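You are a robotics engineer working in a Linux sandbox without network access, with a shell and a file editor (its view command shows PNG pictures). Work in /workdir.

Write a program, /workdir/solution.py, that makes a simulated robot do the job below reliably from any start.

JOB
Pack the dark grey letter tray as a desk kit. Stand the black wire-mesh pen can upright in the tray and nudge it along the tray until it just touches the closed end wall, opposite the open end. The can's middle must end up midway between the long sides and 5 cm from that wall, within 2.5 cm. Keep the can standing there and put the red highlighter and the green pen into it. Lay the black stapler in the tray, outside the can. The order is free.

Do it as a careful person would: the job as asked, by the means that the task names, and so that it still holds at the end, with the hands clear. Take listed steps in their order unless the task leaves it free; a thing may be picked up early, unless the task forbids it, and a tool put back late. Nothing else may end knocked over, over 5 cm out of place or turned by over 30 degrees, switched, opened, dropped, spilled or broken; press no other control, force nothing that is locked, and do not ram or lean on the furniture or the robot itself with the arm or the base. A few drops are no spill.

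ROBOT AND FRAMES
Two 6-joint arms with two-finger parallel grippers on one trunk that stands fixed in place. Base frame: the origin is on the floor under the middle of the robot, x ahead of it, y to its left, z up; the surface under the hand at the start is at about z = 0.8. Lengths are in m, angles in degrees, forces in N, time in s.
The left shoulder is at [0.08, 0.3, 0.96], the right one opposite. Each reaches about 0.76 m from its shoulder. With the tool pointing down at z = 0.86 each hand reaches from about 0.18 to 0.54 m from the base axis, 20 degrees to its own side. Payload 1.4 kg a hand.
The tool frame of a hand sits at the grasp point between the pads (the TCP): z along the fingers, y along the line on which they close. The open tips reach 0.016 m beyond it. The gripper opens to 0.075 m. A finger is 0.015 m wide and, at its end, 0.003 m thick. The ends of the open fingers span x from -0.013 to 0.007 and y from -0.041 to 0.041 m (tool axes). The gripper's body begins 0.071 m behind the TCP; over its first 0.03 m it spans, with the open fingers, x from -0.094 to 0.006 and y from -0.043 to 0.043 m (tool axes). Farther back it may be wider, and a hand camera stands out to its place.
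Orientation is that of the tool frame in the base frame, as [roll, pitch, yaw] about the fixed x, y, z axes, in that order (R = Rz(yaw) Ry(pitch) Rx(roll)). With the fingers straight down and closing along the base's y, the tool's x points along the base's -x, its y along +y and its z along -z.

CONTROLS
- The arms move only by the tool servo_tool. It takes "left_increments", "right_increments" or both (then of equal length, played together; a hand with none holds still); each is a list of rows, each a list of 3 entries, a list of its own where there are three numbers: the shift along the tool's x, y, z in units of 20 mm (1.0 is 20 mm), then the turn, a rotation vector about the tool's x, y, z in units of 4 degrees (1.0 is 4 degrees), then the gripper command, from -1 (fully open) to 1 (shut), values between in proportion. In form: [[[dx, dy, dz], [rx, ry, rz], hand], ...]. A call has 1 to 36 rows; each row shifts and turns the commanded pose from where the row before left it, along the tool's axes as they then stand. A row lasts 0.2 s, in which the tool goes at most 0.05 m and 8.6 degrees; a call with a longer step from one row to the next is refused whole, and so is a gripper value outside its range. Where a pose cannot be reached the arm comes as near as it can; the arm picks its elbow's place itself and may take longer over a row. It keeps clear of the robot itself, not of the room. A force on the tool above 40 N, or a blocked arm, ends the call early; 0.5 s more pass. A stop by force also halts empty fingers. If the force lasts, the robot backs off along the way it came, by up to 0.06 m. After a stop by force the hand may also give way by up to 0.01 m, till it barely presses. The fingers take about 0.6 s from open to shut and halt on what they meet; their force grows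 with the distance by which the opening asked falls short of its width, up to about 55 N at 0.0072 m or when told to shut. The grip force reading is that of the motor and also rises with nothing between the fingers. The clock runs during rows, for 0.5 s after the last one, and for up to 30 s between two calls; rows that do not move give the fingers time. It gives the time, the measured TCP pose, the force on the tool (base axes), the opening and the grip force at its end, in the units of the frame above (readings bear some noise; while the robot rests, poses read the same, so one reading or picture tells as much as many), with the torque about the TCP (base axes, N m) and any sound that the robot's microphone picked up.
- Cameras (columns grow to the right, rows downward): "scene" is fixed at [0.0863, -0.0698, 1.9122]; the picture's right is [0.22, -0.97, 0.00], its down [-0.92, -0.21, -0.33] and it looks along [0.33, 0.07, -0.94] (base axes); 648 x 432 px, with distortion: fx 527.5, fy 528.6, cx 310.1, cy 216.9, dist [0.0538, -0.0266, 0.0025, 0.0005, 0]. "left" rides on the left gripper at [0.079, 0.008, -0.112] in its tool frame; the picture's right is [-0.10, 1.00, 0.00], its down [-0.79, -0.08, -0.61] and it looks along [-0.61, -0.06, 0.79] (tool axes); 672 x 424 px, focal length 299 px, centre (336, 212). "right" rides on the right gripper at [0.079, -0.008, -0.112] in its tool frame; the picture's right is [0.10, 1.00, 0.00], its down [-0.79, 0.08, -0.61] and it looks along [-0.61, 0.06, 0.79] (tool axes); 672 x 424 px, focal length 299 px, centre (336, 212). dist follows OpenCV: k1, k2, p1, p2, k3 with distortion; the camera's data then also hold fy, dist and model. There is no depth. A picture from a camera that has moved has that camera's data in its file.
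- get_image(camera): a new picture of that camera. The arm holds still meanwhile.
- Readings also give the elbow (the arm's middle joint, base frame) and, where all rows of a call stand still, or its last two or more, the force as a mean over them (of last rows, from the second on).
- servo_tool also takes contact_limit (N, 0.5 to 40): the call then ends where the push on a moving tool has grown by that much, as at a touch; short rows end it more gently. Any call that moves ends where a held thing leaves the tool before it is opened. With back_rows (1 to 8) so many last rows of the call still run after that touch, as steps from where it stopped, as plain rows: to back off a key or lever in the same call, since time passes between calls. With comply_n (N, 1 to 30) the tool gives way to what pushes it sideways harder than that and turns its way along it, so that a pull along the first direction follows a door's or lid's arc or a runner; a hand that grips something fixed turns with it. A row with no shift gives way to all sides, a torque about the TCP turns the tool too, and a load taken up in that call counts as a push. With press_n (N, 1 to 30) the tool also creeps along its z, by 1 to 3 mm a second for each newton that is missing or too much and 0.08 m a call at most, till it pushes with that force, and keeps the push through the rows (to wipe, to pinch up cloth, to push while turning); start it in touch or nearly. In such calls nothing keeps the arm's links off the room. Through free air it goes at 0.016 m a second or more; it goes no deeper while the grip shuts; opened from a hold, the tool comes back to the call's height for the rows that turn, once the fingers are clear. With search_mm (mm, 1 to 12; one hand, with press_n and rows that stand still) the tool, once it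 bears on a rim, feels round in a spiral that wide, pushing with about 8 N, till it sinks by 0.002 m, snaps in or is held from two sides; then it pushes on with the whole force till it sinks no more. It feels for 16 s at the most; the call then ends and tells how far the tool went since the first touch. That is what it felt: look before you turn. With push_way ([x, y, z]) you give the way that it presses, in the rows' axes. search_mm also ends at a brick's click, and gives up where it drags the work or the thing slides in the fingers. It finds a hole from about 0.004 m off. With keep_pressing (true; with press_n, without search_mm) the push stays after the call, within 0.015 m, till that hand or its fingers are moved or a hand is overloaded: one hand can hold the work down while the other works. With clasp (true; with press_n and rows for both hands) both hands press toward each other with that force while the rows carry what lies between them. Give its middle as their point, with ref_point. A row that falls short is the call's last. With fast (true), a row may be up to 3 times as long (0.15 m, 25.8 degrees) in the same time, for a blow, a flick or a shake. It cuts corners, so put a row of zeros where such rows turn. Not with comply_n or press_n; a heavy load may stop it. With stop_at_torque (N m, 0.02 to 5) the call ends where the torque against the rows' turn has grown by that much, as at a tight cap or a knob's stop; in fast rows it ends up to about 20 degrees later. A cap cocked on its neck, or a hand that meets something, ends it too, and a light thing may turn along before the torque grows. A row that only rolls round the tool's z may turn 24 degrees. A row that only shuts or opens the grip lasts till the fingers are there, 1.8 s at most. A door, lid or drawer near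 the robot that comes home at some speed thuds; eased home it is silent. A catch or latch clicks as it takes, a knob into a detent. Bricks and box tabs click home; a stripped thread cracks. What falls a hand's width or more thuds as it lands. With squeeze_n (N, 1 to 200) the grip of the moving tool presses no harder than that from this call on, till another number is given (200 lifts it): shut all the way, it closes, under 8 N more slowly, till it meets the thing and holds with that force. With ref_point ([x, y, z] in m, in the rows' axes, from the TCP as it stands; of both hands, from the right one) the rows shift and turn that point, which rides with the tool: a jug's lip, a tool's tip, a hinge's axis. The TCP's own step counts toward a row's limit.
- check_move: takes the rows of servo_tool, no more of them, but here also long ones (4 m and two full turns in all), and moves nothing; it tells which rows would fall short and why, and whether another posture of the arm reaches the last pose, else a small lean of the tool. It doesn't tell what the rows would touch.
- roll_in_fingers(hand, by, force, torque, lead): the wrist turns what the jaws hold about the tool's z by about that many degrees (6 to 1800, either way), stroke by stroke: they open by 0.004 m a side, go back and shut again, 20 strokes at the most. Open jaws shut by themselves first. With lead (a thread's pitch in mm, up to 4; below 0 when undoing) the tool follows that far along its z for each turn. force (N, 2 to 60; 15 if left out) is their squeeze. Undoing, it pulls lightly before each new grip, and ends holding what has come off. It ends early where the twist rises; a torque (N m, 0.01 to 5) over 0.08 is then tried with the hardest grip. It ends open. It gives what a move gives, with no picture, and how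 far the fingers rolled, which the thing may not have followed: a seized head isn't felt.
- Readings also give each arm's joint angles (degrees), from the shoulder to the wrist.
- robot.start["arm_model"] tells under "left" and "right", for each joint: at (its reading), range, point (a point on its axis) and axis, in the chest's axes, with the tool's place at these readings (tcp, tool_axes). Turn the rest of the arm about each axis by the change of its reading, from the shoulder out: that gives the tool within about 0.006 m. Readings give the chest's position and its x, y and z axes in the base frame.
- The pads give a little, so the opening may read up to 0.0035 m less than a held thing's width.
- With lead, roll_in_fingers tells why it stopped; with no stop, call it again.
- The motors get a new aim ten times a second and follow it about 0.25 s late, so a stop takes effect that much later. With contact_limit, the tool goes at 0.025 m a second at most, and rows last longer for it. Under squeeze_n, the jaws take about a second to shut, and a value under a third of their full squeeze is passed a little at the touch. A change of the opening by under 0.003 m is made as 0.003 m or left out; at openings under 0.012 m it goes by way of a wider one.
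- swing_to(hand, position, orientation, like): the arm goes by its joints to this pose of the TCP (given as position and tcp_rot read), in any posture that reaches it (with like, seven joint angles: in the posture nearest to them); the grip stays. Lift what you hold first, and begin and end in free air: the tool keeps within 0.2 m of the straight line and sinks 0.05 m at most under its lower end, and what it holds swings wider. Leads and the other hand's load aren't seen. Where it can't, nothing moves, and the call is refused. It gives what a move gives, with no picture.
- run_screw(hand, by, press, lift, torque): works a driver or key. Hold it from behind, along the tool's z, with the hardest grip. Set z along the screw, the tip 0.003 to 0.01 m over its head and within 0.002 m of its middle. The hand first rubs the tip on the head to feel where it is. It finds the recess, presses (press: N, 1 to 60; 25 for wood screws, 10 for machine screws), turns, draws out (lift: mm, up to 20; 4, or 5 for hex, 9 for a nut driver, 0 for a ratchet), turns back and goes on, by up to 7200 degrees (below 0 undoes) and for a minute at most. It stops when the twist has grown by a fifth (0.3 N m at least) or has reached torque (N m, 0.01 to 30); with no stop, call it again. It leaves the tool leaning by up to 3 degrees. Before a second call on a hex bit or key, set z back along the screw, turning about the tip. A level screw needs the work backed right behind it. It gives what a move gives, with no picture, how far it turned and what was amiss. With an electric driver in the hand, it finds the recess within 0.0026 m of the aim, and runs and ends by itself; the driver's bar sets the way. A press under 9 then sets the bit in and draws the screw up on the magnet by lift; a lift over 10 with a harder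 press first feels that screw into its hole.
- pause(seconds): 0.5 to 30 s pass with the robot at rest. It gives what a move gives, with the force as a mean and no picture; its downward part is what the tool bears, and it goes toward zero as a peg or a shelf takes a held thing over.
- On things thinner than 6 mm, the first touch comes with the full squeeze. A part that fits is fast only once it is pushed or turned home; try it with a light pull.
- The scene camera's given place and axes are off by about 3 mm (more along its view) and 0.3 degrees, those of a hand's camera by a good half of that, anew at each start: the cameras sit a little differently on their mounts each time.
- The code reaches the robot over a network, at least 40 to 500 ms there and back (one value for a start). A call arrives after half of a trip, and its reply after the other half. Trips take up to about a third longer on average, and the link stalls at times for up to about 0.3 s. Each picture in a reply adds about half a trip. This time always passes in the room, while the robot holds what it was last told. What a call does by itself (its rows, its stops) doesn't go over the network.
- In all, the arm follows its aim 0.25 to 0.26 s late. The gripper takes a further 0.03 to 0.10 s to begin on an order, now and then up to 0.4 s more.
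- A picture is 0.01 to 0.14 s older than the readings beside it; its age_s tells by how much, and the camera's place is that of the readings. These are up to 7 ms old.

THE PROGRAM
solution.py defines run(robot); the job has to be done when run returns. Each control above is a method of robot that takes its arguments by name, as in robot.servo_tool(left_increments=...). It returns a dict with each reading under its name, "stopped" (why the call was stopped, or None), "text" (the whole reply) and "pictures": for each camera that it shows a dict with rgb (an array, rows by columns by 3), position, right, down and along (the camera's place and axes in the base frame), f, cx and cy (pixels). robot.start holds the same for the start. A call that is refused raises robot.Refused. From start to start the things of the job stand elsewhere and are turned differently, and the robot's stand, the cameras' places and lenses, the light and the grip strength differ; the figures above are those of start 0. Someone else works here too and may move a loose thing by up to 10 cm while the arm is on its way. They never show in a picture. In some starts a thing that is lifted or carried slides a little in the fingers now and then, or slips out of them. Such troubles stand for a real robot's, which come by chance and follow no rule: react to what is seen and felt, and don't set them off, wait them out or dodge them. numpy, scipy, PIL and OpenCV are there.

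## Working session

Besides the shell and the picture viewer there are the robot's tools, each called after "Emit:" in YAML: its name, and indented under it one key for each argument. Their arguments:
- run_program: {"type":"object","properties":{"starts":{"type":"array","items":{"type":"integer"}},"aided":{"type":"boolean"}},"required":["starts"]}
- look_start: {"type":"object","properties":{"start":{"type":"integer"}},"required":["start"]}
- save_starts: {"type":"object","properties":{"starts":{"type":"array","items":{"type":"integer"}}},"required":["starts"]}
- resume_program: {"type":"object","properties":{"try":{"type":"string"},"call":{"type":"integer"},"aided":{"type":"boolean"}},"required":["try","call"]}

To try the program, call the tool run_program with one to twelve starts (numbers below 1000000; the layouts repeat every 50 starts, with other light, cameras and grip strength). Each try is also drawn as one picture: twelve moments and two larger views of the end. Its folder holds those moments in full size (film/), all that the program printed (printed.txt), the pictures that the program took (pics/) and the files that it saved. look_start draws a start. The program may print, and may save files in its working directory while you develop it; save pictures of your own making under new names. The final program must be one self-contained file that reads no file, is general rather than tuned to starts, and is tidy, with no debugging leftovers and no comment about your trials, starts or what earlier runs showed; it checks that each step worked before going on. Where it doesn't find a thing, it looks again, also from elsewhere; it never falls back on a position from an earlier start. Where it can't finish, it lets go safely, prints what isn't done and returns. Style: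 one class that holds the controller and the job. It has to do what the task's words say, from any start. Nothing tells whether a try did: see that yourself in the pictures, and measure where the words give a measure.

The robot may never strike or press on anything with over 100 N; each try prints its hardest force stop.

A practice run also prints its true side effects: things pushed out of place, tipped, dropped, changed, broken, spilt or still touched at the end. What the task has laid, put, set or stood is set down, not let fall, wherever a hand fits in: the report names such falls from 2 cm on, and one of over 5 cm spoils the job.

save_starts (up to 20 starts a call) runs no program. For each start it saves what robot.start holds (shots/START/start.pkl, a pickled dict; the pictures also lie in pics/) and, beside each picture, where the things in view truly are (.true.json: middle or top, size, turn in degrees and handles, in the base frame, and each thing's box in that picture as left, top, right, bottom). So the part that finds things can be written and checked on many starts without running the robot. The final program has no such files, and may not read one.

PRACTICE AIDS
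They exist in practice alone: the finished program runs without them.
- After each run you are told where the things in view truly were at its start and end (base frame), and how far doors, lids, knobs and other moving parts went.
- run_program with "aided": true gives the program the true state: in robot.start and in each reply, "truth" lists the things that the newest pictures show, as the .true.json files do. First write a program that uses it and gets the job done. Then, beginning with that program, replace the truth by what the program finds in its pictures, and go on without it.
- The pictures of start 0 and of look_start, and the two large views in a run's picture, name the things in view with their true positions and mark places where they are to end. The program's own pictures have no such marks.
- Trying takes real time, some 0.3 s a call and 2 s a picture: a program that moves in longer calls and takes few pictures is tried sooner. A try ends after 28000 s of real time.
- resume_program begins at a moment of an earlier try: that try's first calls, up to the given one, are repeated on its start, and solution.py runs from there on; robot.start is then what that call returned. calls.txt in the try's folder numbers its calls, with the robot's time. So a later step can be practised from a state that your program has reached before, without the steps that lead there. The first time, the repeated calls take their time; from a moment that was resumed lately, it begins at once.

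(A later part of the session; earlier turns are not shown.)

```bash
cd /workdir && for s in 34 35 36 37 38 51; do echo "== $s"; cat runs/023_start$s/printed.txt | tail -3; tail -5 runs/023_start$s/log.txt | cut -c1-170; done; echo; grep -n "stapler" runs/023_start32/log.txt | grep -v "^.*#.*held" | tail -12 | cut -c1-200;  grep "SURVEY" runs/023_start32/log.txt | tail -2 | cut -c1-220; awk '/PLAN can flankright 4.3/,/SURVEY #78/' runs/023_start39/log.txt | cut -c1-190
```

```text
== 34
  MOVED #127 pen pot [233 -498 999] by [202 280 -67] yaw -73.0 19.0 tilt 109
    #127 t430 r travel<travel<check<find<survey n22 at [425 -227 960] e[4 -4 -0] a0.8 F[-4 -1 -2] w0.0741  
  sight #128 r check<find<survey<survey [ 11  14  91  53   8 -14] off [-1.1  1.2 -0.6  3.7 -0.  -4.6] jump [0 -0 0] *tra 0.37/0.6[-6 -5]-0
  MOVED #129 pen pot [435 -218 932] by [-203 -279 66] yaw 19.0 -69.0 tilt 100
    #129 t436 r travel<travel<park<check<find n22 at [207 -507 1034] e[0 3 -4] a1.2 F[2 -1 1] w0.0741  
== 35
    #129 t458 r travel<travel<park<check<<genexp n29 at [206 -510 1039] e[-1 -0 1] a0.2 F[2 -0 0] w0.0747  
    #131 t466 l travel<travel<check<<genexpr><fi n15 at [347 361 1025] e[-1 -1 -2] a0.3 F[-4 1 -2] w0.0355  
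  sight #132 l check<<genexpr><find<survey<surv [ 1  6 90 78 19  0] off [-0.4  2.5 -2.8  0.9  0.2  0.4] jump [-1 -1 -1] *tra 0.60/0.4[7 -5]+0
    #133 t471 l travel<travel<park<check<<genexp n15 at [206 511 1039] e[-1 1 1] a0.1 F[3 1 3] w0.0355  
    #135 t478 r travel<travel<check<<genexpr><fi n20 at [405 -239 974] e[-2 1 -1] a0.6 F[-2 -2 0] w0.0747  
== 36
  sight #136 l show<approach<pick [-10   7 101  64  29  -8] off [ 0.3  2.3 -2.6  3.   1.  -0.8] jump [2 -0 -2] tra 0.57/0.4[-0 0]-0 *can 0.06/1.0[-302 447] sta 0.82/1.0[1
    #137 t479 l travel<travel<approach<pick n5 at [377 319 925] e[2 -0 0] a0.6 F[-4 2 1] w0.0749  
    #139 t482 l descend<pick n4 at [375 319 901] e[-0 -0 -1] a0.3 F[0 -0 2] w0.0749  
  sight #140 l descend<pick [-12  20 104  55  31  -3] off [ 0.3  2.3 -2.9  2.8  1.2 -0.8] jump [2 0 1] tra 0.59/0.1[-0 0]+0 *can 0.07/0.9[-302 447] sta 0.79/0.8[1 2]+0 pe
    #141 t486 l descend<pick n4 at [375 319 886] e[-0 0 1] a0.1 F[-1 -1 3] w0.0749  
== 37
  sight #187 r show<approach<pick [ 48  46  51  78  -1 -71] off [ 0.3  1.1  0.4  0.3 -0.7 -1.3] jump [-0 2 -5] tra 0.52/0.5[-7 1]+0 can 0.24/0.1[-1 -0] sta 0.44/0.4[-1 1]
    #188 t425 r travel<travel<approach<pick n7 at [382 12 886] e[1 -1 -0] a0.5 F[-6 -7 -2] w0.0420  
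    #190 t426 r descend<pinch<pick n4 at [385 18 857] e[1 3 -1] a0.8 F[-8 -12 -1] w0.0420  
  sight #191 r descend<pinch<pick [ 51  57  48  77  -5 -47] off [ 0.3  0.9  0.1  0.1 -0.8 -1.4] jump [2 2 3] sta 0.98/0.2[-1 1]-0 *hig 0.73/0.8[-4 2]+0
    #192 t429 r descend<pinch<pick n5 at [382 13 837] e[-2 -3 -2] a0.5 F[-1 -3 1] w0.0420  
== 38
    #128 t402 l jaws<pick n2 at [207 508 1036] e[-0 -0 -0] a0.1 F[-0 0 1] w0.0516  
    #131 t415 l travel<travel<show<approach<pick n51 at [425 -38 951] e[1 -2 -0] a0.6 F[1 0 1] w0.0516  
  sight #132 l show<approach<pick [-43  33 141 -81 -14 111] off [-0.1 -0.8 -0.6  0.9  0.7 -2. ] jump [0 0 0] *can 0.00/0.7[349 426]
PRINT Trouble: the left hand does not see the can where it was
    #134 t429 l travel<travel<park<survey<survey n56 at [209 508 1036] e[2 -1 -2] a0.7 F[1 0 -2] w0.0516  
== 51
    #145 t405 r jaws<release<release<put<put n2 at [606 18 852] e[6 3 11] a2.4 F[-2 -0 1] w0.0583  
    #146 t408 r withdraw<release<release<put n9 at [606 17 949] e[7 3 18] a2.8 F[-8 -4 -2] w0.0583  
  released stapler [624 22 820] yaw -162.0 tilt 0 foot 0.804
    #147 t416 r travel<travel<park<survey<survey n34 at [208 -511 1038] e[1 -1 -0] a0.1 F[2 -3 4] w0.0583  
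    #150 t427 l travel<travel<check<find<survey n30 at [521 83 987] e[-1 -2 -3] a0.3 F[-6 3 -2] w0.0605  

148:PRINT Trouble: found no way to move the stapler
153:PLAN stapler inf
154:PRINT Trouble: found no way to move the stapler
159:PLAN stapler inf
160:PRINT Trouble: found no way to move the stapler
165:PLAN stapler inf
166:PRINT Trouble: found no way to move the stapler
171:PLAN stapler inf
172:PRINT Trouble: found no way to move the stapler
183:PLAN stapler inf
184:PRINT Trouble: found no way to move the stapler
195:PRINT Not done: can, nudge, stapler, highlighter, pen
SURVEY #180 tra 0.74/1.0[1 3]-0 | can^ 0.34/1.0[0 -0] FALLEN -97 | sta^ - | sta^ - | sta^ 0.62/0.6[44 4]-57 | hig 0.62/1.0[3 2]-1 | pen 0.77/1.0[3 4]+1 [] can in tray [-2 348 40] true [12 391 -18]
SURVEY #193 tra 0.75/1.0[2 3]-0 | can^ 0.41/1.0[6 0] FALLEN -97 | sta^ - | sta^ - | sta^ 0.76/0.5[41 1]-50 | hig 0.63/1.0[3 2]-0 | pen 0.75/1.0[3 4]+1 [] can in tray [-7 348 40] true [12 391 -18]
PLAN can flankright 4.3 stand [481 -143 840]
    #57 t166 r jaws<pick n2 at [206 -509 1037] e[-0 0 -0] a0.1 F[-0 -0 1] w0.0751  
    #59 t175 r travel<travel<show<approach<pick n34 at [525 89 968] e[-2 -1 -1] a0.3 F[-4 -2 -2] w0.0751  
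  sight #60 r show<approach<pick [ 36  56  33  61   1 105] off [-0.2  0.4  0.2  0.9 -0.6 -0.4] jump [2 2 -5] tra 0.64/0.3[-0 -1]-0 *can 0.67/1.0[-16 44] hig 0.52/0.2[1 2]-1
    #61 t178 r travel<travel<approach<pick n7 at [600 41 922] e[2 0 -3] a0.3 F[-4 -2 1] w0.0751  
    #63 t179 r descend<pick n4 at [601 43 903] e[-0 1 2] a0.0 F[-2 -1 -0] w0.0751  
  sight #64 r descend<pick [30 61 38 47 -5 99] off [-0.2  0.5  0.   0.9 -1.  -0.4] jump [1 0 1] *can 0.63/0.8[-16 44]
    #65 t182 r descend<pick n4 at [601 42 880] e[-1 -1 -5] a0.5 F[5 3 1] w0.0751  
  sight #66 r descend<pick [30 62 40 45 -5 99] off [-0.   0.6 -0.   0.8 -1.3 -0.5] jump [-0 1 -1] *can 0.54/0.9[-16 43]
    #67 t183 r land<land<descend<pick n2 at [603 42 877] e[1 -0 3] a0.2 F[2 2 1] w0.0751  
  MOVED #68 pen pot [619 45 840] by [9 7 -1] yaw -161.0 -162.0 tilt 90
    #68 t185 r land<land<descend<pick n7 at [611 49 860] e[9 6 13] a3.6 F[7 4 3] w0.0751  
  landed -5
  MOVED #69 pen pot [628 52 839] by [3 1 0] yaw -162.0 -162.0 tilt 90
    #69 t186 r jaws<pick n2 at [612 49 863] e[10 7 16] a3.9 F[5 2 2] w0.0699  
  STOP #70 withdraw<pick time: 187.5 | left_position: [0.2066, 0.5088, 1.0376] | left_tcp_rot: [-177.7, 30.1, -124.3] | left_contact_force: [0.4, -0.7, 0.4] | left_torque: [-0.03, 0.0, 0.01]
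PRINT Trouble: the right arm was stopped: stopped in row 4 (right hand): the held thing left the tool; the commanded pose is now the measured one
    #71 t189 r jaws<recover<recover n2 at [600 43 880] e[0 -1 -0] a0.1 F[-4 -3 -1] w0.0444  
    #72 t191 r withdraw<rise<park<survey n8 at [596 38 953] e[0 -3 -3] a0.8 F[1 1 -2] w0.0444  
    #73 t199 r travel<travel<park<survey<survey n33 at [206 -508 1041] e[-0 1 3] a0.1 F[4 -2 3] w0.0444  
    #76 t207 l travel<travel<check<find<survey n25 at [549 187 1076] e[-1 0 -1] a0.3 F[-3 2 -2] w0.0348  
  sight #77 l check<find<survey<survey [-22  29  57  54  23  30] off [-1.1  0.1 -0.2  0.4  2.3 -0.1] jump [-0 -1 -0] *tra 0.79/0.3[-1 -3]-0
    #78 t214 l travel<travel<park<check<find n25 at [207 511 1041] e[-0 2 3] a0.3 F[3 2 2] w0.0348  
SURVEY #78 tra 0.56/1.0[-1 -3]-0 | can^ 0.63/1.0[0 -2] FALLEN -72 | sta 0.74/1.0[2 0]+179 | hig 0.63/1.0[0 2]-1 | pen 0.70/1.0[1 -1]-1 [] can in tray [-234 7 40] true [-279 -10 -8]
PLAN can flankright 4.3 stand [460 -80 840]
    #150 t413 r jaws<pick n2 at [205 -510 1036] e[-0 1 -0] a0.4 F[1 -1 1] w0.0748  
    #152 t421 r travel<travel<show<approach<pick n32 at [512 70 928] e[0 3 0] a0.4 F[-3 -3 -0] w0.0748  
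  sight #153 r show<approach<pick [ 38  49  52  54  -9 105] off [-0.7  0.8 -0.6  1.4 -0.  -0.3] jump [-0 -1 -1] tra 0.55/0.3[-0 -1]-0 *can 0.62/1.0[-15 45] hig 0.53/0.2[0 2]-1
    #154 t424 r travel<travel<approach<pick n6 at [560 35 924] e[-1 -4 -2] a0.3 F[-0 1 3] w0.0748  
    #156 t426 r descend<pick n4 at [561 41 901] e[-0 2 -1] a0.5 F[-3 -2 1] w0.0748  
  sight #157 r descend<pick [ 33  49  60  39  -9 105] off [-0.4  0.7 -0.6  1.4 -0.5 -0.5] jump [-1 1 1] *can 0.57/0.8[-15 44]
    #158 t428 r descend<pick n4 at [563 38 884] e[1 -1 -1] a0.3 F[5 4 3] w0.0748  
  sight #159 r descend<pick [ 33  49  64  34  -8 104] off [-0.2  0.7 -0.6  1.4 -0.7 -0.7] jump [-1 2 0] *can 0.57/0.8[-14 44]
    #160 t429 r land<land<descend<pick n3 at [562 38 873] e[-0 -0 -1] a0.2 F[1 0 2] w0.0748  
  MOVED #161 pen pot [580 40 840] by [6 3 -1] yaw -166.0 -167.0 tilt 90
    #161 t431 r land<land<descend<pick n7 at [569 41 862] e[7 3 15] a2.1 F[1 0 3] w0.0751  
  landed -3
  MOVED #162 pen pot [586 43 839] by [9 5 0] yaw -167.0 -166.0 tilt 90
    #162 t433 r jaws<pick n2 at [573 45 867] e[11 7 19] a3.8 F[-2 -0 4] w0.0667  
    #163 t434 r jaws<pick n2 at [572 44 864] e[10 6 17] a3.3 F[0 -0 3] w0.0748  
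PRINT Trouble: the fingers missed the can
  MOVED #164 pen pot [594 47 839] by [-2 0 0] yaw -167.0 -166.0 tilt 90
    #164 t437 r withdraw<rise<park<survey n9 at [573 42 951] e[1 -2 -5] a0.2 F[-4 -3 -2] w0.0748  
    #165 t445 r travel<travel<park<survey<survey n32 at [205 -507 1037] e[-2 3 -1] a0.1 F[2 -1 2] w0.0748  
    #168 t452 l travel<travel<check<find<survey n22 at [531 206 1013] e[2 1 -9] a0.9 F[-3 1 -2] w0.0348  
  sight #169 l check<find<survey<survey [-17  27  68  52  12  17] off [-1.  -0.5  0.4  0.4  2.2 -0.4] jump [-0 -1 0] *tra 0.73/0.5[-1 -3]-0
    #170 t458 l travel<travel<park<check<find n23 at [208 513 1041] e[1 3 3] a1.1 F[2 2 2] w0.0348  
SURVEY #170 tra 0.56/1.0[-1 -3]-0 | can^ 0.67/1.0[-1 -1] FALLEN -76 | sta 0.74/1.0[2 0]+179 | hig 0.63/1.0[0 2]-1 | pen 0.70/1.0[1 -1]-1 [] can in tray [-238 38 40] true [-285 22 -8]
PLAN can flankright 4.7 stand [464 4 840]
    #171 t469 r jaws<pick n2 at [204 -507 1036] e[-1 0 -1] a0.2 F[2 0 1] w0.0748  
    #174 t480 r travel<travel<show<approach<pick n37 at [501 100 967] e[2 2 -2] a0.4 F[2 1 1] w0.0748  
  sight #175 r show<approach<pick [ 39  49  45  57  -2 111] off [-0.1  0.7 -0.2  1.2 -1.  -0.3] jump [0 -0 -2] tra 0.59/0.4[-0 -1]-0 *can 0.62/1.0[-13 46] hig 0.63/1.0[0 2]-1
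    #176 t483 r travel<travel<approach<pick n7 at [573 44 922] e[-1 -3 -3] a0.9 F[-8 -5 0] w0.0748  
    #178 t485 r descend<pick n4 at [575 48 902] e[-0 1 1] a0.4 F[8 4 2] w0.0748  
  sight #179 r descend<pick [ 33  53  52  42  -9 106] off [-0.1  0.7 -0.3  1.1 -1.2 -0.4] jump [0 -0 1] *can 0.56/0.8[-13 46]
    #180 t488 r descend<pick n4 at [574 46 884] e[-1 -1 -1] a0.2 F[-6 -4 -1] w0.0748  
  sight #181 r descend<pick [ 33  53  56  38  -8 106] off [ 0.1  0.7 -0.4  1.1 -1.4 -0.4] jump [-1 2 0] *can 0.62/0.9[-13 45]
    #182 t490 r land<land<descend<pick n3 at [576 47 876] e[2 1 3] a0.3 F[-0 1 2] w0.0748  
  MOVED #183 pen pot [593 47 839] by [7 4 0] yaw -166.0 -168.0 tilt 90
    #183 t492 r land<land<descend<pick n7 at [583 50 861] e[8 4 14] a2.9 F[1 2 5] w0.0751  
  landed -4
  MOVED #184 pen pot [600 51 839] by [5 3 0] yaw -168.0 -167.0 tilt 90
    #184 t494 r jaws<pick n2 at [585 53 864] e[10 7 16] a4.1 F[1 1 4] w0.0705  
  STOP #185 withdraw<pick time: 496.4 | left_position: [0.2104, 0.5145, 1.0403] | left_tcp_rot: [-179.3, 30.2, -125.4] | left_contact_force: [0.6, -0.3, -0.5] | left_torque: [0.0, 0.0, -0.01
PRINT Trouble: the right arm was stopped: stopped in row 5 (right hand): the held thing left the tool; the commanded pose is now the measured one
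    #186 t498 r jaws<recover<recover n2 at [574 45 893] e[0 -0 0] a0.1 F[-0 -0 -0] w0.0452  
    #187 t500 r withdraw<rise<park<survey n7 at [573 44 953] e[-1 -2 -3] a0.4 F[-13 -8 -5] w0.0452  
    #188 t508 r travel<travel<park<survey<survey n33 at [206 -509 1038] e[-1 1 0] a0.5 F[2 -2 3] w0.0452  
    #191 t516 l travel<travel<check<find<survey n23 at [524 174 985] e[-2 1 -11] a1.6 F[-5 2 -3] w0.0348  
  sight #192 l check<find<survey<survey [-18  29  71  49   6  10] off [-0.9 -0.5  0.4  0.4  2.2 -0.2] jump [0 0 0] *tra 0.69/0.5[-1 -3]-0
    #193 t523 l travel<travel<park<check<find n23 at [211 515 1041] e[4 5 3] a1.5 F[2 2 3] w0.0348  
SURVEY #193 tra 0.56/1.0[-1 -3]-0 | can^ 0.72/1.0[0 -3] FALLEN -77 | sta 0.74/1.0[2 0]+179 | hig 0.63/1.0[0 2]-1 | pen 0.70/1.0[1 -1]-1 [] can in tray [-235 30 40] true [-281 17 -7]
PLAN stapler left 0.4 stand None
    #194 t529 l jaws<pick n2 at [210 514 1041] e[-1 -1 -1] a0.3 F[1 0 1] w0.0699  
    #196 t533 l travel<travel<show<approach<pick n11 at [340 426 939] e[-2 5 -3] a1.2 F[-3 -2 -2] w0.0699  
  sight #197 l show<approach<pick [ 28   2 111  49  -9   8] off [-0.7 -0.7 -0.3  0.6  1.6  0.6] jump [2 1 4] tra 0.31/0.7[1 -1]-0 can 0.76/0.2[-12 44] *sta 0.68/0.9[0 -1]+179 pen 0.64/1.0[1 
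    #198 t536 l travel<travel<approach<pick n4 at [380 412 931] e[-2 1 1] a0.7 F[3 2 1] w0.0699  
    #200 t539 l descend<pick n5 at [382 412 893] e[-0 1 -1] a0.3 F[-0 0 2] w0.0699  
  sight #201 l descend<pick [ 20   2 126  22  -4   4] off [-0.8 -0.7 -0.3  1.   1.5  0.5] jump [-1 -1 -0] tra 0.32/0.7[3 -1]-1 *sta 0.44/0.8[-1 -1]+179
    #202 t541 l descend<pick n5 at [380 412 870] e[-0 1 0] a0.5 F[1 0 2] w0.0699  
  sight #203 l descend<pick [ 20   5 129  16  -4   4] off [-0.9 -0.7 -0.9  0.8  1.6  0.6] jump [4 1 3] tra 0.25/0.7[3 -1]-1 *sta 0.40/0.8[-2 -1]+179
    #204 t544 l land<land<descend<pick n5 at [378 412 850] e[-1 1 -2] a0.2 F[1 0 2] w0.0699  
    #205 t546 l land<land<descend<pick n3 at [379 412 841] e[-0 1 1] a0.2 F[-1 1 2] w0.0699  
  landed 1
    #206 t548 l jaws<pick n2 at [378 412 840] e[-1 0 -2] a0.4 F[-0 0 2] w0.0345  
    #207 t550 l withdraw<pick n9 at [372 408 922] e[-7 -3 -9] a2.6 F[-0 -0 -5] w0.0345 held-err [-5 -2 1] tilt 3/2 
  load #207 stapler 0.40/0.8 change [0 0 0] [ 0.  0. -0.] before held-err [-5 -2 1] tilt 3/2 after held-err [-5 -2 1] tilt 3/2
    #209 t554 l <lambda><travel<travel<show<appr n6 at [443 397 948] e[-3 -1 -3] a0.9 F[-6 -1 -4] w0.0345 held-err [-5 -4 3] tilt 3/2 
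  SABOTAGE stapler 0.25 [455 402 921] yaw 11.0 tilt 2 foot 0.902
  MOVED #210 letter tray [644 328 804] by [2 -1 0] yaw -6.0 -6.0 tilt None
  MOVED #210 stapler [455 402 921] by [-6 6 -105] yaw 11.0 20.0 tilt 0
    #210 t556 l jaws<travel<show<approach<put<pu n2 at [449 399 952] e[6 2 5] a1.5 F[-1 -0 -0] w0.0606  
    #211 t557 l jaws<travel<show<approach<put<pu n2 at [449 399 952] e[6 2 5] a1.5 F[1 -0 0] w0.0606  
  SABOTAGED stapler [449 408 816] yaw 20.0 tilt 0 foot 0.8
PRINT Trouble: sabotage
    #212 t561 l travel<travel<park<survey<survey n13 at [210 518 1039] e[3 8 1] a1.7 F[2 1 1] w0.0606  
    #215 t569 l travel<travel<check<find<survey n23 at [502 142 959] e[-6 6 -10] a1.3 F[-1 0 0] w0.0606  
  sight #216 l check<find<survey<survey [-18  29  76  48  -4   3] off [-0.8 -0.7 -0.2  1.6  2.1  0.3] jump [-5 4 -4] *tra 0.61/0.4[0 -3]-0
    #217 t576 l travel<travel<park<check<find n23 at [210 515 1044] e[3 6 6] a1.5 F[1 1 -0] w0.0606  
SURVEY #217 tra 0.55/1.0[-1 -3]-1 | can^ 0.65/0.7[-3 -3] FALLEN -78 | sta 0.76/1.0[2 0]+179 | hig 0.63/1.0[0 2]-1 | pen 0.69/1.0[1 -1]-1 [] can in tray [-234 35 40] true [-280 19 -7]
PLAN stapler left 0.4 stand None
    #218 t581 l jaws<pick n2 at [210 515 1044] e[-0 -0 -0] a0.1 F[-0 1 0] w0.0696  
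    #220 t586 l travel<travel<show<approach<pick n12 at [400 413 928] e[-2 5 -1] a0.8 F[-2 -1 0] w0.0696  
  sight #221 l show<approach<pick [ 19  10 107  40  -2   3] off [-0.5 -1.1 -0.2  1.7  1.3  0.6] jump [-0 -0 2] tra 0.40/0.8[1 -2]-1 *sta 0.61/0.8[2 -1]+179
    #222 t588 l travel<travel<approach<pick n4 at [441 405 926] e[-2 1 -3] a0.4 F[-3 -1 -0] w0.0696  
    #224 t590 l descend<pick n5 at [442 404 893] e[-1 -1 -0] a0.3 F[-4 0 1] w0.0696  
  sight #225 l descend<pick [ 15  14 112  23   1  -4] off [-0.4 -1.3  0.2  1.6  1.   0.4] jump [-2 -1 -1] tra 0.51/0.7[2 -2]-1 *sta 0.22/0.8[2 -1]+179
    #226 t593 l descend<pick n5 at [442 405 870] e[-1 1 -0] a0.1 F[-0 0 1] w0.0696  
  sight #227 l descend<pick [ 15  17 115  18   1  -4] off [-0.4 -1.2  0.3  1.4  1.   0.3] jump [0 0 -1] tra 0.49/0.6[2 -2]-1 *sta 0.23/0.8[2 -1]+179
    #228 t596 l land<land<descend<pick n4 at [443 405 852] e[0 1 -0] a0.0 F[-1 -1 2] w0.0696  
    #229 t597 l land<land<descend<pick n4 at [443 405 840] e[0 0 0] a0.1 F[0 1 2] w0.0696  
  landed 0
    #230 t599 l jaws<pick n2 at [442 405 837] e[-1 1 -3] a0.3 F[-2 0 1] w0.0345  
    #231 t602 l withdraw<pick n9 at [435 402 920] e[-8 -2 -10] a2.5 F[-1 -0 -6] w0.0345 held-err [-2 -0 -2] tilt 3/3 
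  load #231 stapler 0.23/0.8 change [0 0 0] [ 0.  0. -0.] before held-err [-2 -0 -2] tilt 3/3 after held-err [-2 -0 -2] tilt 3/3
    #233 t608 l travel<travel<show<approach<put n20 at [611 292 925] e[-7 -0 -16] a2.7 F[-9 0 -4] w0.0345 held-err [-3 -0 1] tilt 4/4 
  sight #234 l show<approach<put<put [-1 56 39 59  0  0] off [-0.4 -0.7  0.4  0.8  1.1  0.5] jump [2 0 -4] *tra 0.65/0.4[1 -2]-1
    #235 t610 l travel<travel<approach<put<put n4 at [624 278 942] e[1 0 8] a1.4 F[-2 0 0] w0.0345 held-err [-1 0 -4] tilt 2/2 
  load #236 stapler 0.65/0.2 change [0 0 0] [ 0.  0. -0.] before held-err [-1 0 -4] tilt 2/2 after held-err [-1 0 -4] tilt 2/2
    #237 t612 l descend<put<put n6 at [620 278 881] e[-3 -0 -17] a2.2 F[6 0 0] w0.0345 held-err [0 1 -2] tilt 2/2 
  sight #238 l descend<put<put [-2 55 49 48  0 -2] off [-0.4 -0.7  0.3  0.7  1.   0.5] jump [0 -1 0] *tra 0.65/0.4[1 -2]-1
    #239 t614 l descend<put<put n3 at [623 278 875] e[-0 0 1] a0.5 F[9 0 -1] w0.0345 held-err [0 0 -1] tilt 0/1 
  sight #240 l descend<put<put [-2 54 53 43  0 -2] off [-0.7 -0.7  0.5  0.9  1.4  0.4] jump [-1 -2 -2] *tra 0.70/0.3[1 -2]-1
    #241 t617 l land<land<descend<put n4 at [624 279 861] e[1 0 5] a0.4 F[5 -1 -3] w0.0345 held-err [-0 0 -4] tilt 0/1 
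    #242 t619 l land<land<descend<put n6 at [623 281 839] e[-0 3 1] a0.2 F[4 -1 3] w0.0345 held-err [-0 0 -5] tilt 0/0 
  landed -5
  release stapler [631 281 820] yaw 0.0 tilt 0 foot 0.804
    #243 t621 l jaws<release<release<put<put n2 at [622 281 839] e[-1 2 1] a0.3 F[-2 -0 0] w0.0583  
    #244 t623 l withdraw<release<release<put n9 at [627 281 931] e[4 2 3] a1.6 F[-12 -0 -3] w0.0583  
  released stapler [631 281 820] yaw 0.0 tilt 0 foot 0.804
    #245 t629 l travel<travel<park<survey<survey n22 at [207 516 1037] e[1 6 -1] a1.8 F[3 1 1] w0.0583  
    #248 t638 l travel<travel<check<find<survey n23 at [494 138 969] e[-3 4 -10] a1.2 F[-9 4 -3] w0.0583  
  sight #249 l check<find<survey<survey [-21  26  77  47   2   1] off [-0.9 -0.9  0.5  0.5  2.4 -0.1] jump [1 1 2] *tra 0.63/0.4[-0 -3]-0
    #250 t644 l travel<travel<park<check<find n23 at [210 513 1042] e[3 4 4] a1.2 F[3 2 2] w0.0583  
SURVEY #250 tra 0.57/1.0[-1 -3]-0 | can^ 0.68/0.8[-2 -2] FALLEN -78 | sta^ 0.72/0.8[2 2]+1 | hig 0.63/1.0[0 2]-1 | pen 0.69/1.0[1 -1]-1 ['stapler'] can in tray [-233 34 40] true [-280 19 -7]
PRINT Not done: can, nudge, highlighter, pen
```

```bash
cd /workdir && ls && wc -l src/*.py && cat src/a_head.py
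```

```text
dev
pics
runs
shots
solution.py
src
src_mid
src_v1
src_v2
src_v3
src_v4
src_v5
src_v6
start0
v
  145 src/a_head.py
  315 src/b_motion.py
  456 src/c_vision.py
  428 src/d_job.py
  126 src/e_tail.py
 1470 total
"""Packs a letter tray as a desk kit: pen can against the closed end, two pens in the can, stapler beside it.

The job runs as a loop: look at the table, do the first step that is still open, look again.
Poses are 4 x 4 matrices in the base frame, lengths are in m and angles in degrees. A thing's frame
lies under its middle, with x along it (for the tray: toward the closed end). An arm's angles are
azimuth, shoulder, elbow, wrist pitch, wrist swing and roll.
"""
import re
from collections import Counter
from types import SimpleNamespace as Record

import cv2
import numpy as np
from numpy.linalg import inv, norm
from scipy.optimize import least_squares
from scipy.spatial.transform import Rotation

TABLE = 0.8
TRAY_FLOOR, TRAY_HEIGHT = 0.004, 0.072
TRAY_OUTSIDE, TRAY_INSIDE = np.array([0.17, 0.125]), np.array([0.164, 0.1175])
TRAY_CORNERS = [[x, y, z] for x in (-0.17, 0.17) for y in (-0.125, 0.125) for z in (0, TRAY_HEIGHT)]
CAN_RADIUS, CAN_BORE, CAN_HEIGHT, CAN_FLOOR = 0.04, 0.036, 0.098, 0.003
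CAN_AT_WALL = TRAY_INSIDE[0] - CAN_RADIUS
SIZES = {'highlighter': (0.122, 0.017, 0.017), 'pen': (0.142, 0.01, 0.01), 'stapler': (0.15, 0.038, 0.058)}
PENS = ('highlighter', 'pen')
STEPS = ('can', 'nudge', 'stapler', 'highlighter', 'pen')

FULL_OPENING, FINGERTIP = 0.075, 0.016
SHOULDER_AHEAD, ELBOW_STRAIGHT, WRIST_LENGTH, WRIST_TO_TCP = 0.02, 13.8, 0.0741, (0.0445, 0, 0.166)
LEAST_BEND = 7
HAND_CAMERA = np.array([0.079, 0, -0.112])
LOWEST = np.array([-100, -80, ELBOW_STRAIGHT, -86, -86, -116])
HIGHEST = np.array([100, 110, 165, 86, 86, 116])
OFFSET_SPREAD = np.array([1.2, 1.0, 1.4, 2.4, 2.2, 3.2])
OFFSET_DRIFT = np.array([0.5, 0.5, 0.6, 0.8, 0.8, 1.0])
POSTURE_WEIGHTS = np.array([1, 1, 1, 0.6, 0.6, 0.4])
UNFIT = 11
WORKPLACE, NEAR = np.array([0.48, 0, TABLE]), 0.025
RUN_UP, OVERSHOOT, TOUCH, LOOSE_TOUCH = 0.016, 0.005, 0.0025, 0.006
DOWN = np.diag([-1., 1, -1, 1])
LYING = np.array([[0, 0, 1, -CAN_HEIGHT / 2], [0, 1, 0, 0], [-1, 0, 0, CAN_RADIUS], [0, 0, 0, 1]])
DARK, BLACK, RED, GREEN = range(4)

# Per hold: the thing, how it rests and may be spun about its z, the openings to come down and to let go with, the
# range of the opening around it, the squeeze (N) and the lift. The can is wider than the fingers open, so it is
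# taken by its rim or, when it has fallen over, by its upper flank. A pen in a tight spot is taken with less opening.
HOLDS = {key: Record(thing=thing, rest=rest, spins=spins, opening=opening, release=release, span=span,
                     squeeze=squeeze, lift=lift)
         for key, thing, rest, spins, opening, release, span, squeeze, lift in (
             ('can', 'can', np.eye(4), range(0, 360, 12), 0.052, 0.036, (0.001, 0.02), 35, 0.09),
             ('flank', 'can', LYING, range(-32, 33, 8), FULL_OPENING, FULL_OPENING, (0.068, 0.08), 15, 0.06),
             ('stapler', 'stapler', np.eye(4), [0], 0.07, 0.058, (0.029, 0.045), 45, 0.09),
             ('highlighter', 'highlighter', np.eye(4), [0], 0.042, 0.036, (0.009, 0.024), 25, 0.07),
             ('tight highlighter', 'highlighter', np.eye(4), [0], 0.031, 0.036, (0.009, 0.024), 25, 0.09),
             ('pen', 'pen', np.eye(4), [0], 0.036, 0.03, (0.003, 0.017), 25, 0.07),
             ('tight pen', 'pen', np.eye(4), [0], 0.024, 0.03, (0.003, 0.017), 25, 0.09))}

# Per thing: the colour map, its level and the height at which a core of some radius is filled with that level, the
# steps of a search in place and turn, and the scores from which a fit counts where it was expected and elsewhere.
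LOOKS = {
    'tray': Record(colour=DARK, level=0.55, height=0.03, core=0.11, fill=0.3, step=0.014, turn=6, sure=0.3, found=0.35),
    'can': Record(colour=BLACK, level=0.6, height=0.004, core=0.016, fill=0.9, step=0.004, turn=360, sure=0.22, found=0.3),
    'stapler': Record(colour=BLACK, level=0.6, height=0.03, core=0.008, fill=0.9, step=0.007, turn=8, sure=0.26, found=0.5),
    'highlighter': Record(colour=RED, level=0.65, height=0.008, core=0, fill=0.9, step=0.004, turn=8, sure=0.35, found=0.45),
    'pen': Record(colour=GREEN, level=0.7, height=0.005, core=0, fill=0.9, step=0.004, turn=6, sure=0.3, found=0.45),
}
FALLEN_CAN = Record(colour=BLACK, level=0.6, height=CAN_RADIUS, core=0.035, fill=0.25, step=0.006, turn=9)


def pose(x=0., y=0., z=0., yaw=0., pitch=0., roll=0.):
    """Poses with R = Rz(yaw) Ry(pitch) Rx(roll); the arguments broadcast."""
    x, y, z, *angles = np.broadcast_arrays(x, y, z, yaw, pitch, roll)
    (ca, cb, cc), (sa, sb, sc) = np.cos(np.radians(angles)), np.sin(np.radians(angles))
    zero = np.zeros(x.shape)
    return np.stack([ca * cb, ca * sb * sc - sa * cc, ca * sb * cc + sa * sc, x,
                     sa * cb, sa * sb * sc + ca * cc, sa * sb * cc - ca * sc, y,
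                     -sb, cb * sc, cb * cc, z, zero, zero, zero, zero + 1], -1).reshape(x.shape + (4, 4))


def apply(poses, points):
    """Points (M x 3) carried by each of the poses."""
    return np.asarray(points) @ np.swapaxes(poses[..., :3, :3], -1, -2) + poses[..., None, :3, 3]


def spot(poses):
    """The position part of poses."""
    return poses[..., :3, 3]


def shift(vectors):
    """Poses that only translate."""
    return pose(*np.moveaxis(np.asarray(vectors, float), -1, 0))


def displaced(frame, changes):
    """A frame shifted by x, y and z and turned about the vertical, for each row of changes."""
    return shift(spot(frame) + changes[..., :3]) @ pose(yaw=changes[..., 3]) @ shift(-spot(frame)) @ frame


def upright(frames):
    return frames[..., 2, 2] > 0.8


def ground(name, frame):
    """The point under a thing's middle, also for a can that has fallen over."""
    return spot(frame @ inv(LYING) if name == 'can' and not upright(frame) else frame)


def bearing(vectors):
    """The direction of vectors about the vertical."""
    return np.degrees(np.arctan2(vectors[..., 1], vectors[..., 0]))


def grid(*axes):
    """All combinations of the given values, as one flat array per axis."""
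    return [axis.ravel() for axis in np.meshgrid(*axes, indexing='ij')]


def circle(radius, height, count):
    """Points on a level circle."""
    angle = np.arange(count) * 2 * np.pi / count
    return np.c_[radius * np.cos(angle), radius * np.sin(angle), np.full(count, height)]


class DeskKit:
    """The controller of both arms and the job that they do."""

    def __init__(self, robot):
        self.robot = robot
        self.reading = robot.start
        self.random = np.random.default_rng(0)
        self.outlines = self.make_outlines()
        self.things = {}
        self.scores = {}
        self.doubts = []
        self.close_ups = []
        self.steps = list(STEPS)
        self.done = set()
        self.tries = Counter()
        self.front = None
        self.first_places = {}
        self.clutter = np.ones((120, 140))
        self.can_stands = None
        self.arms = [self.make_arm('left', 1), self.make_arm('right', -1)]
```

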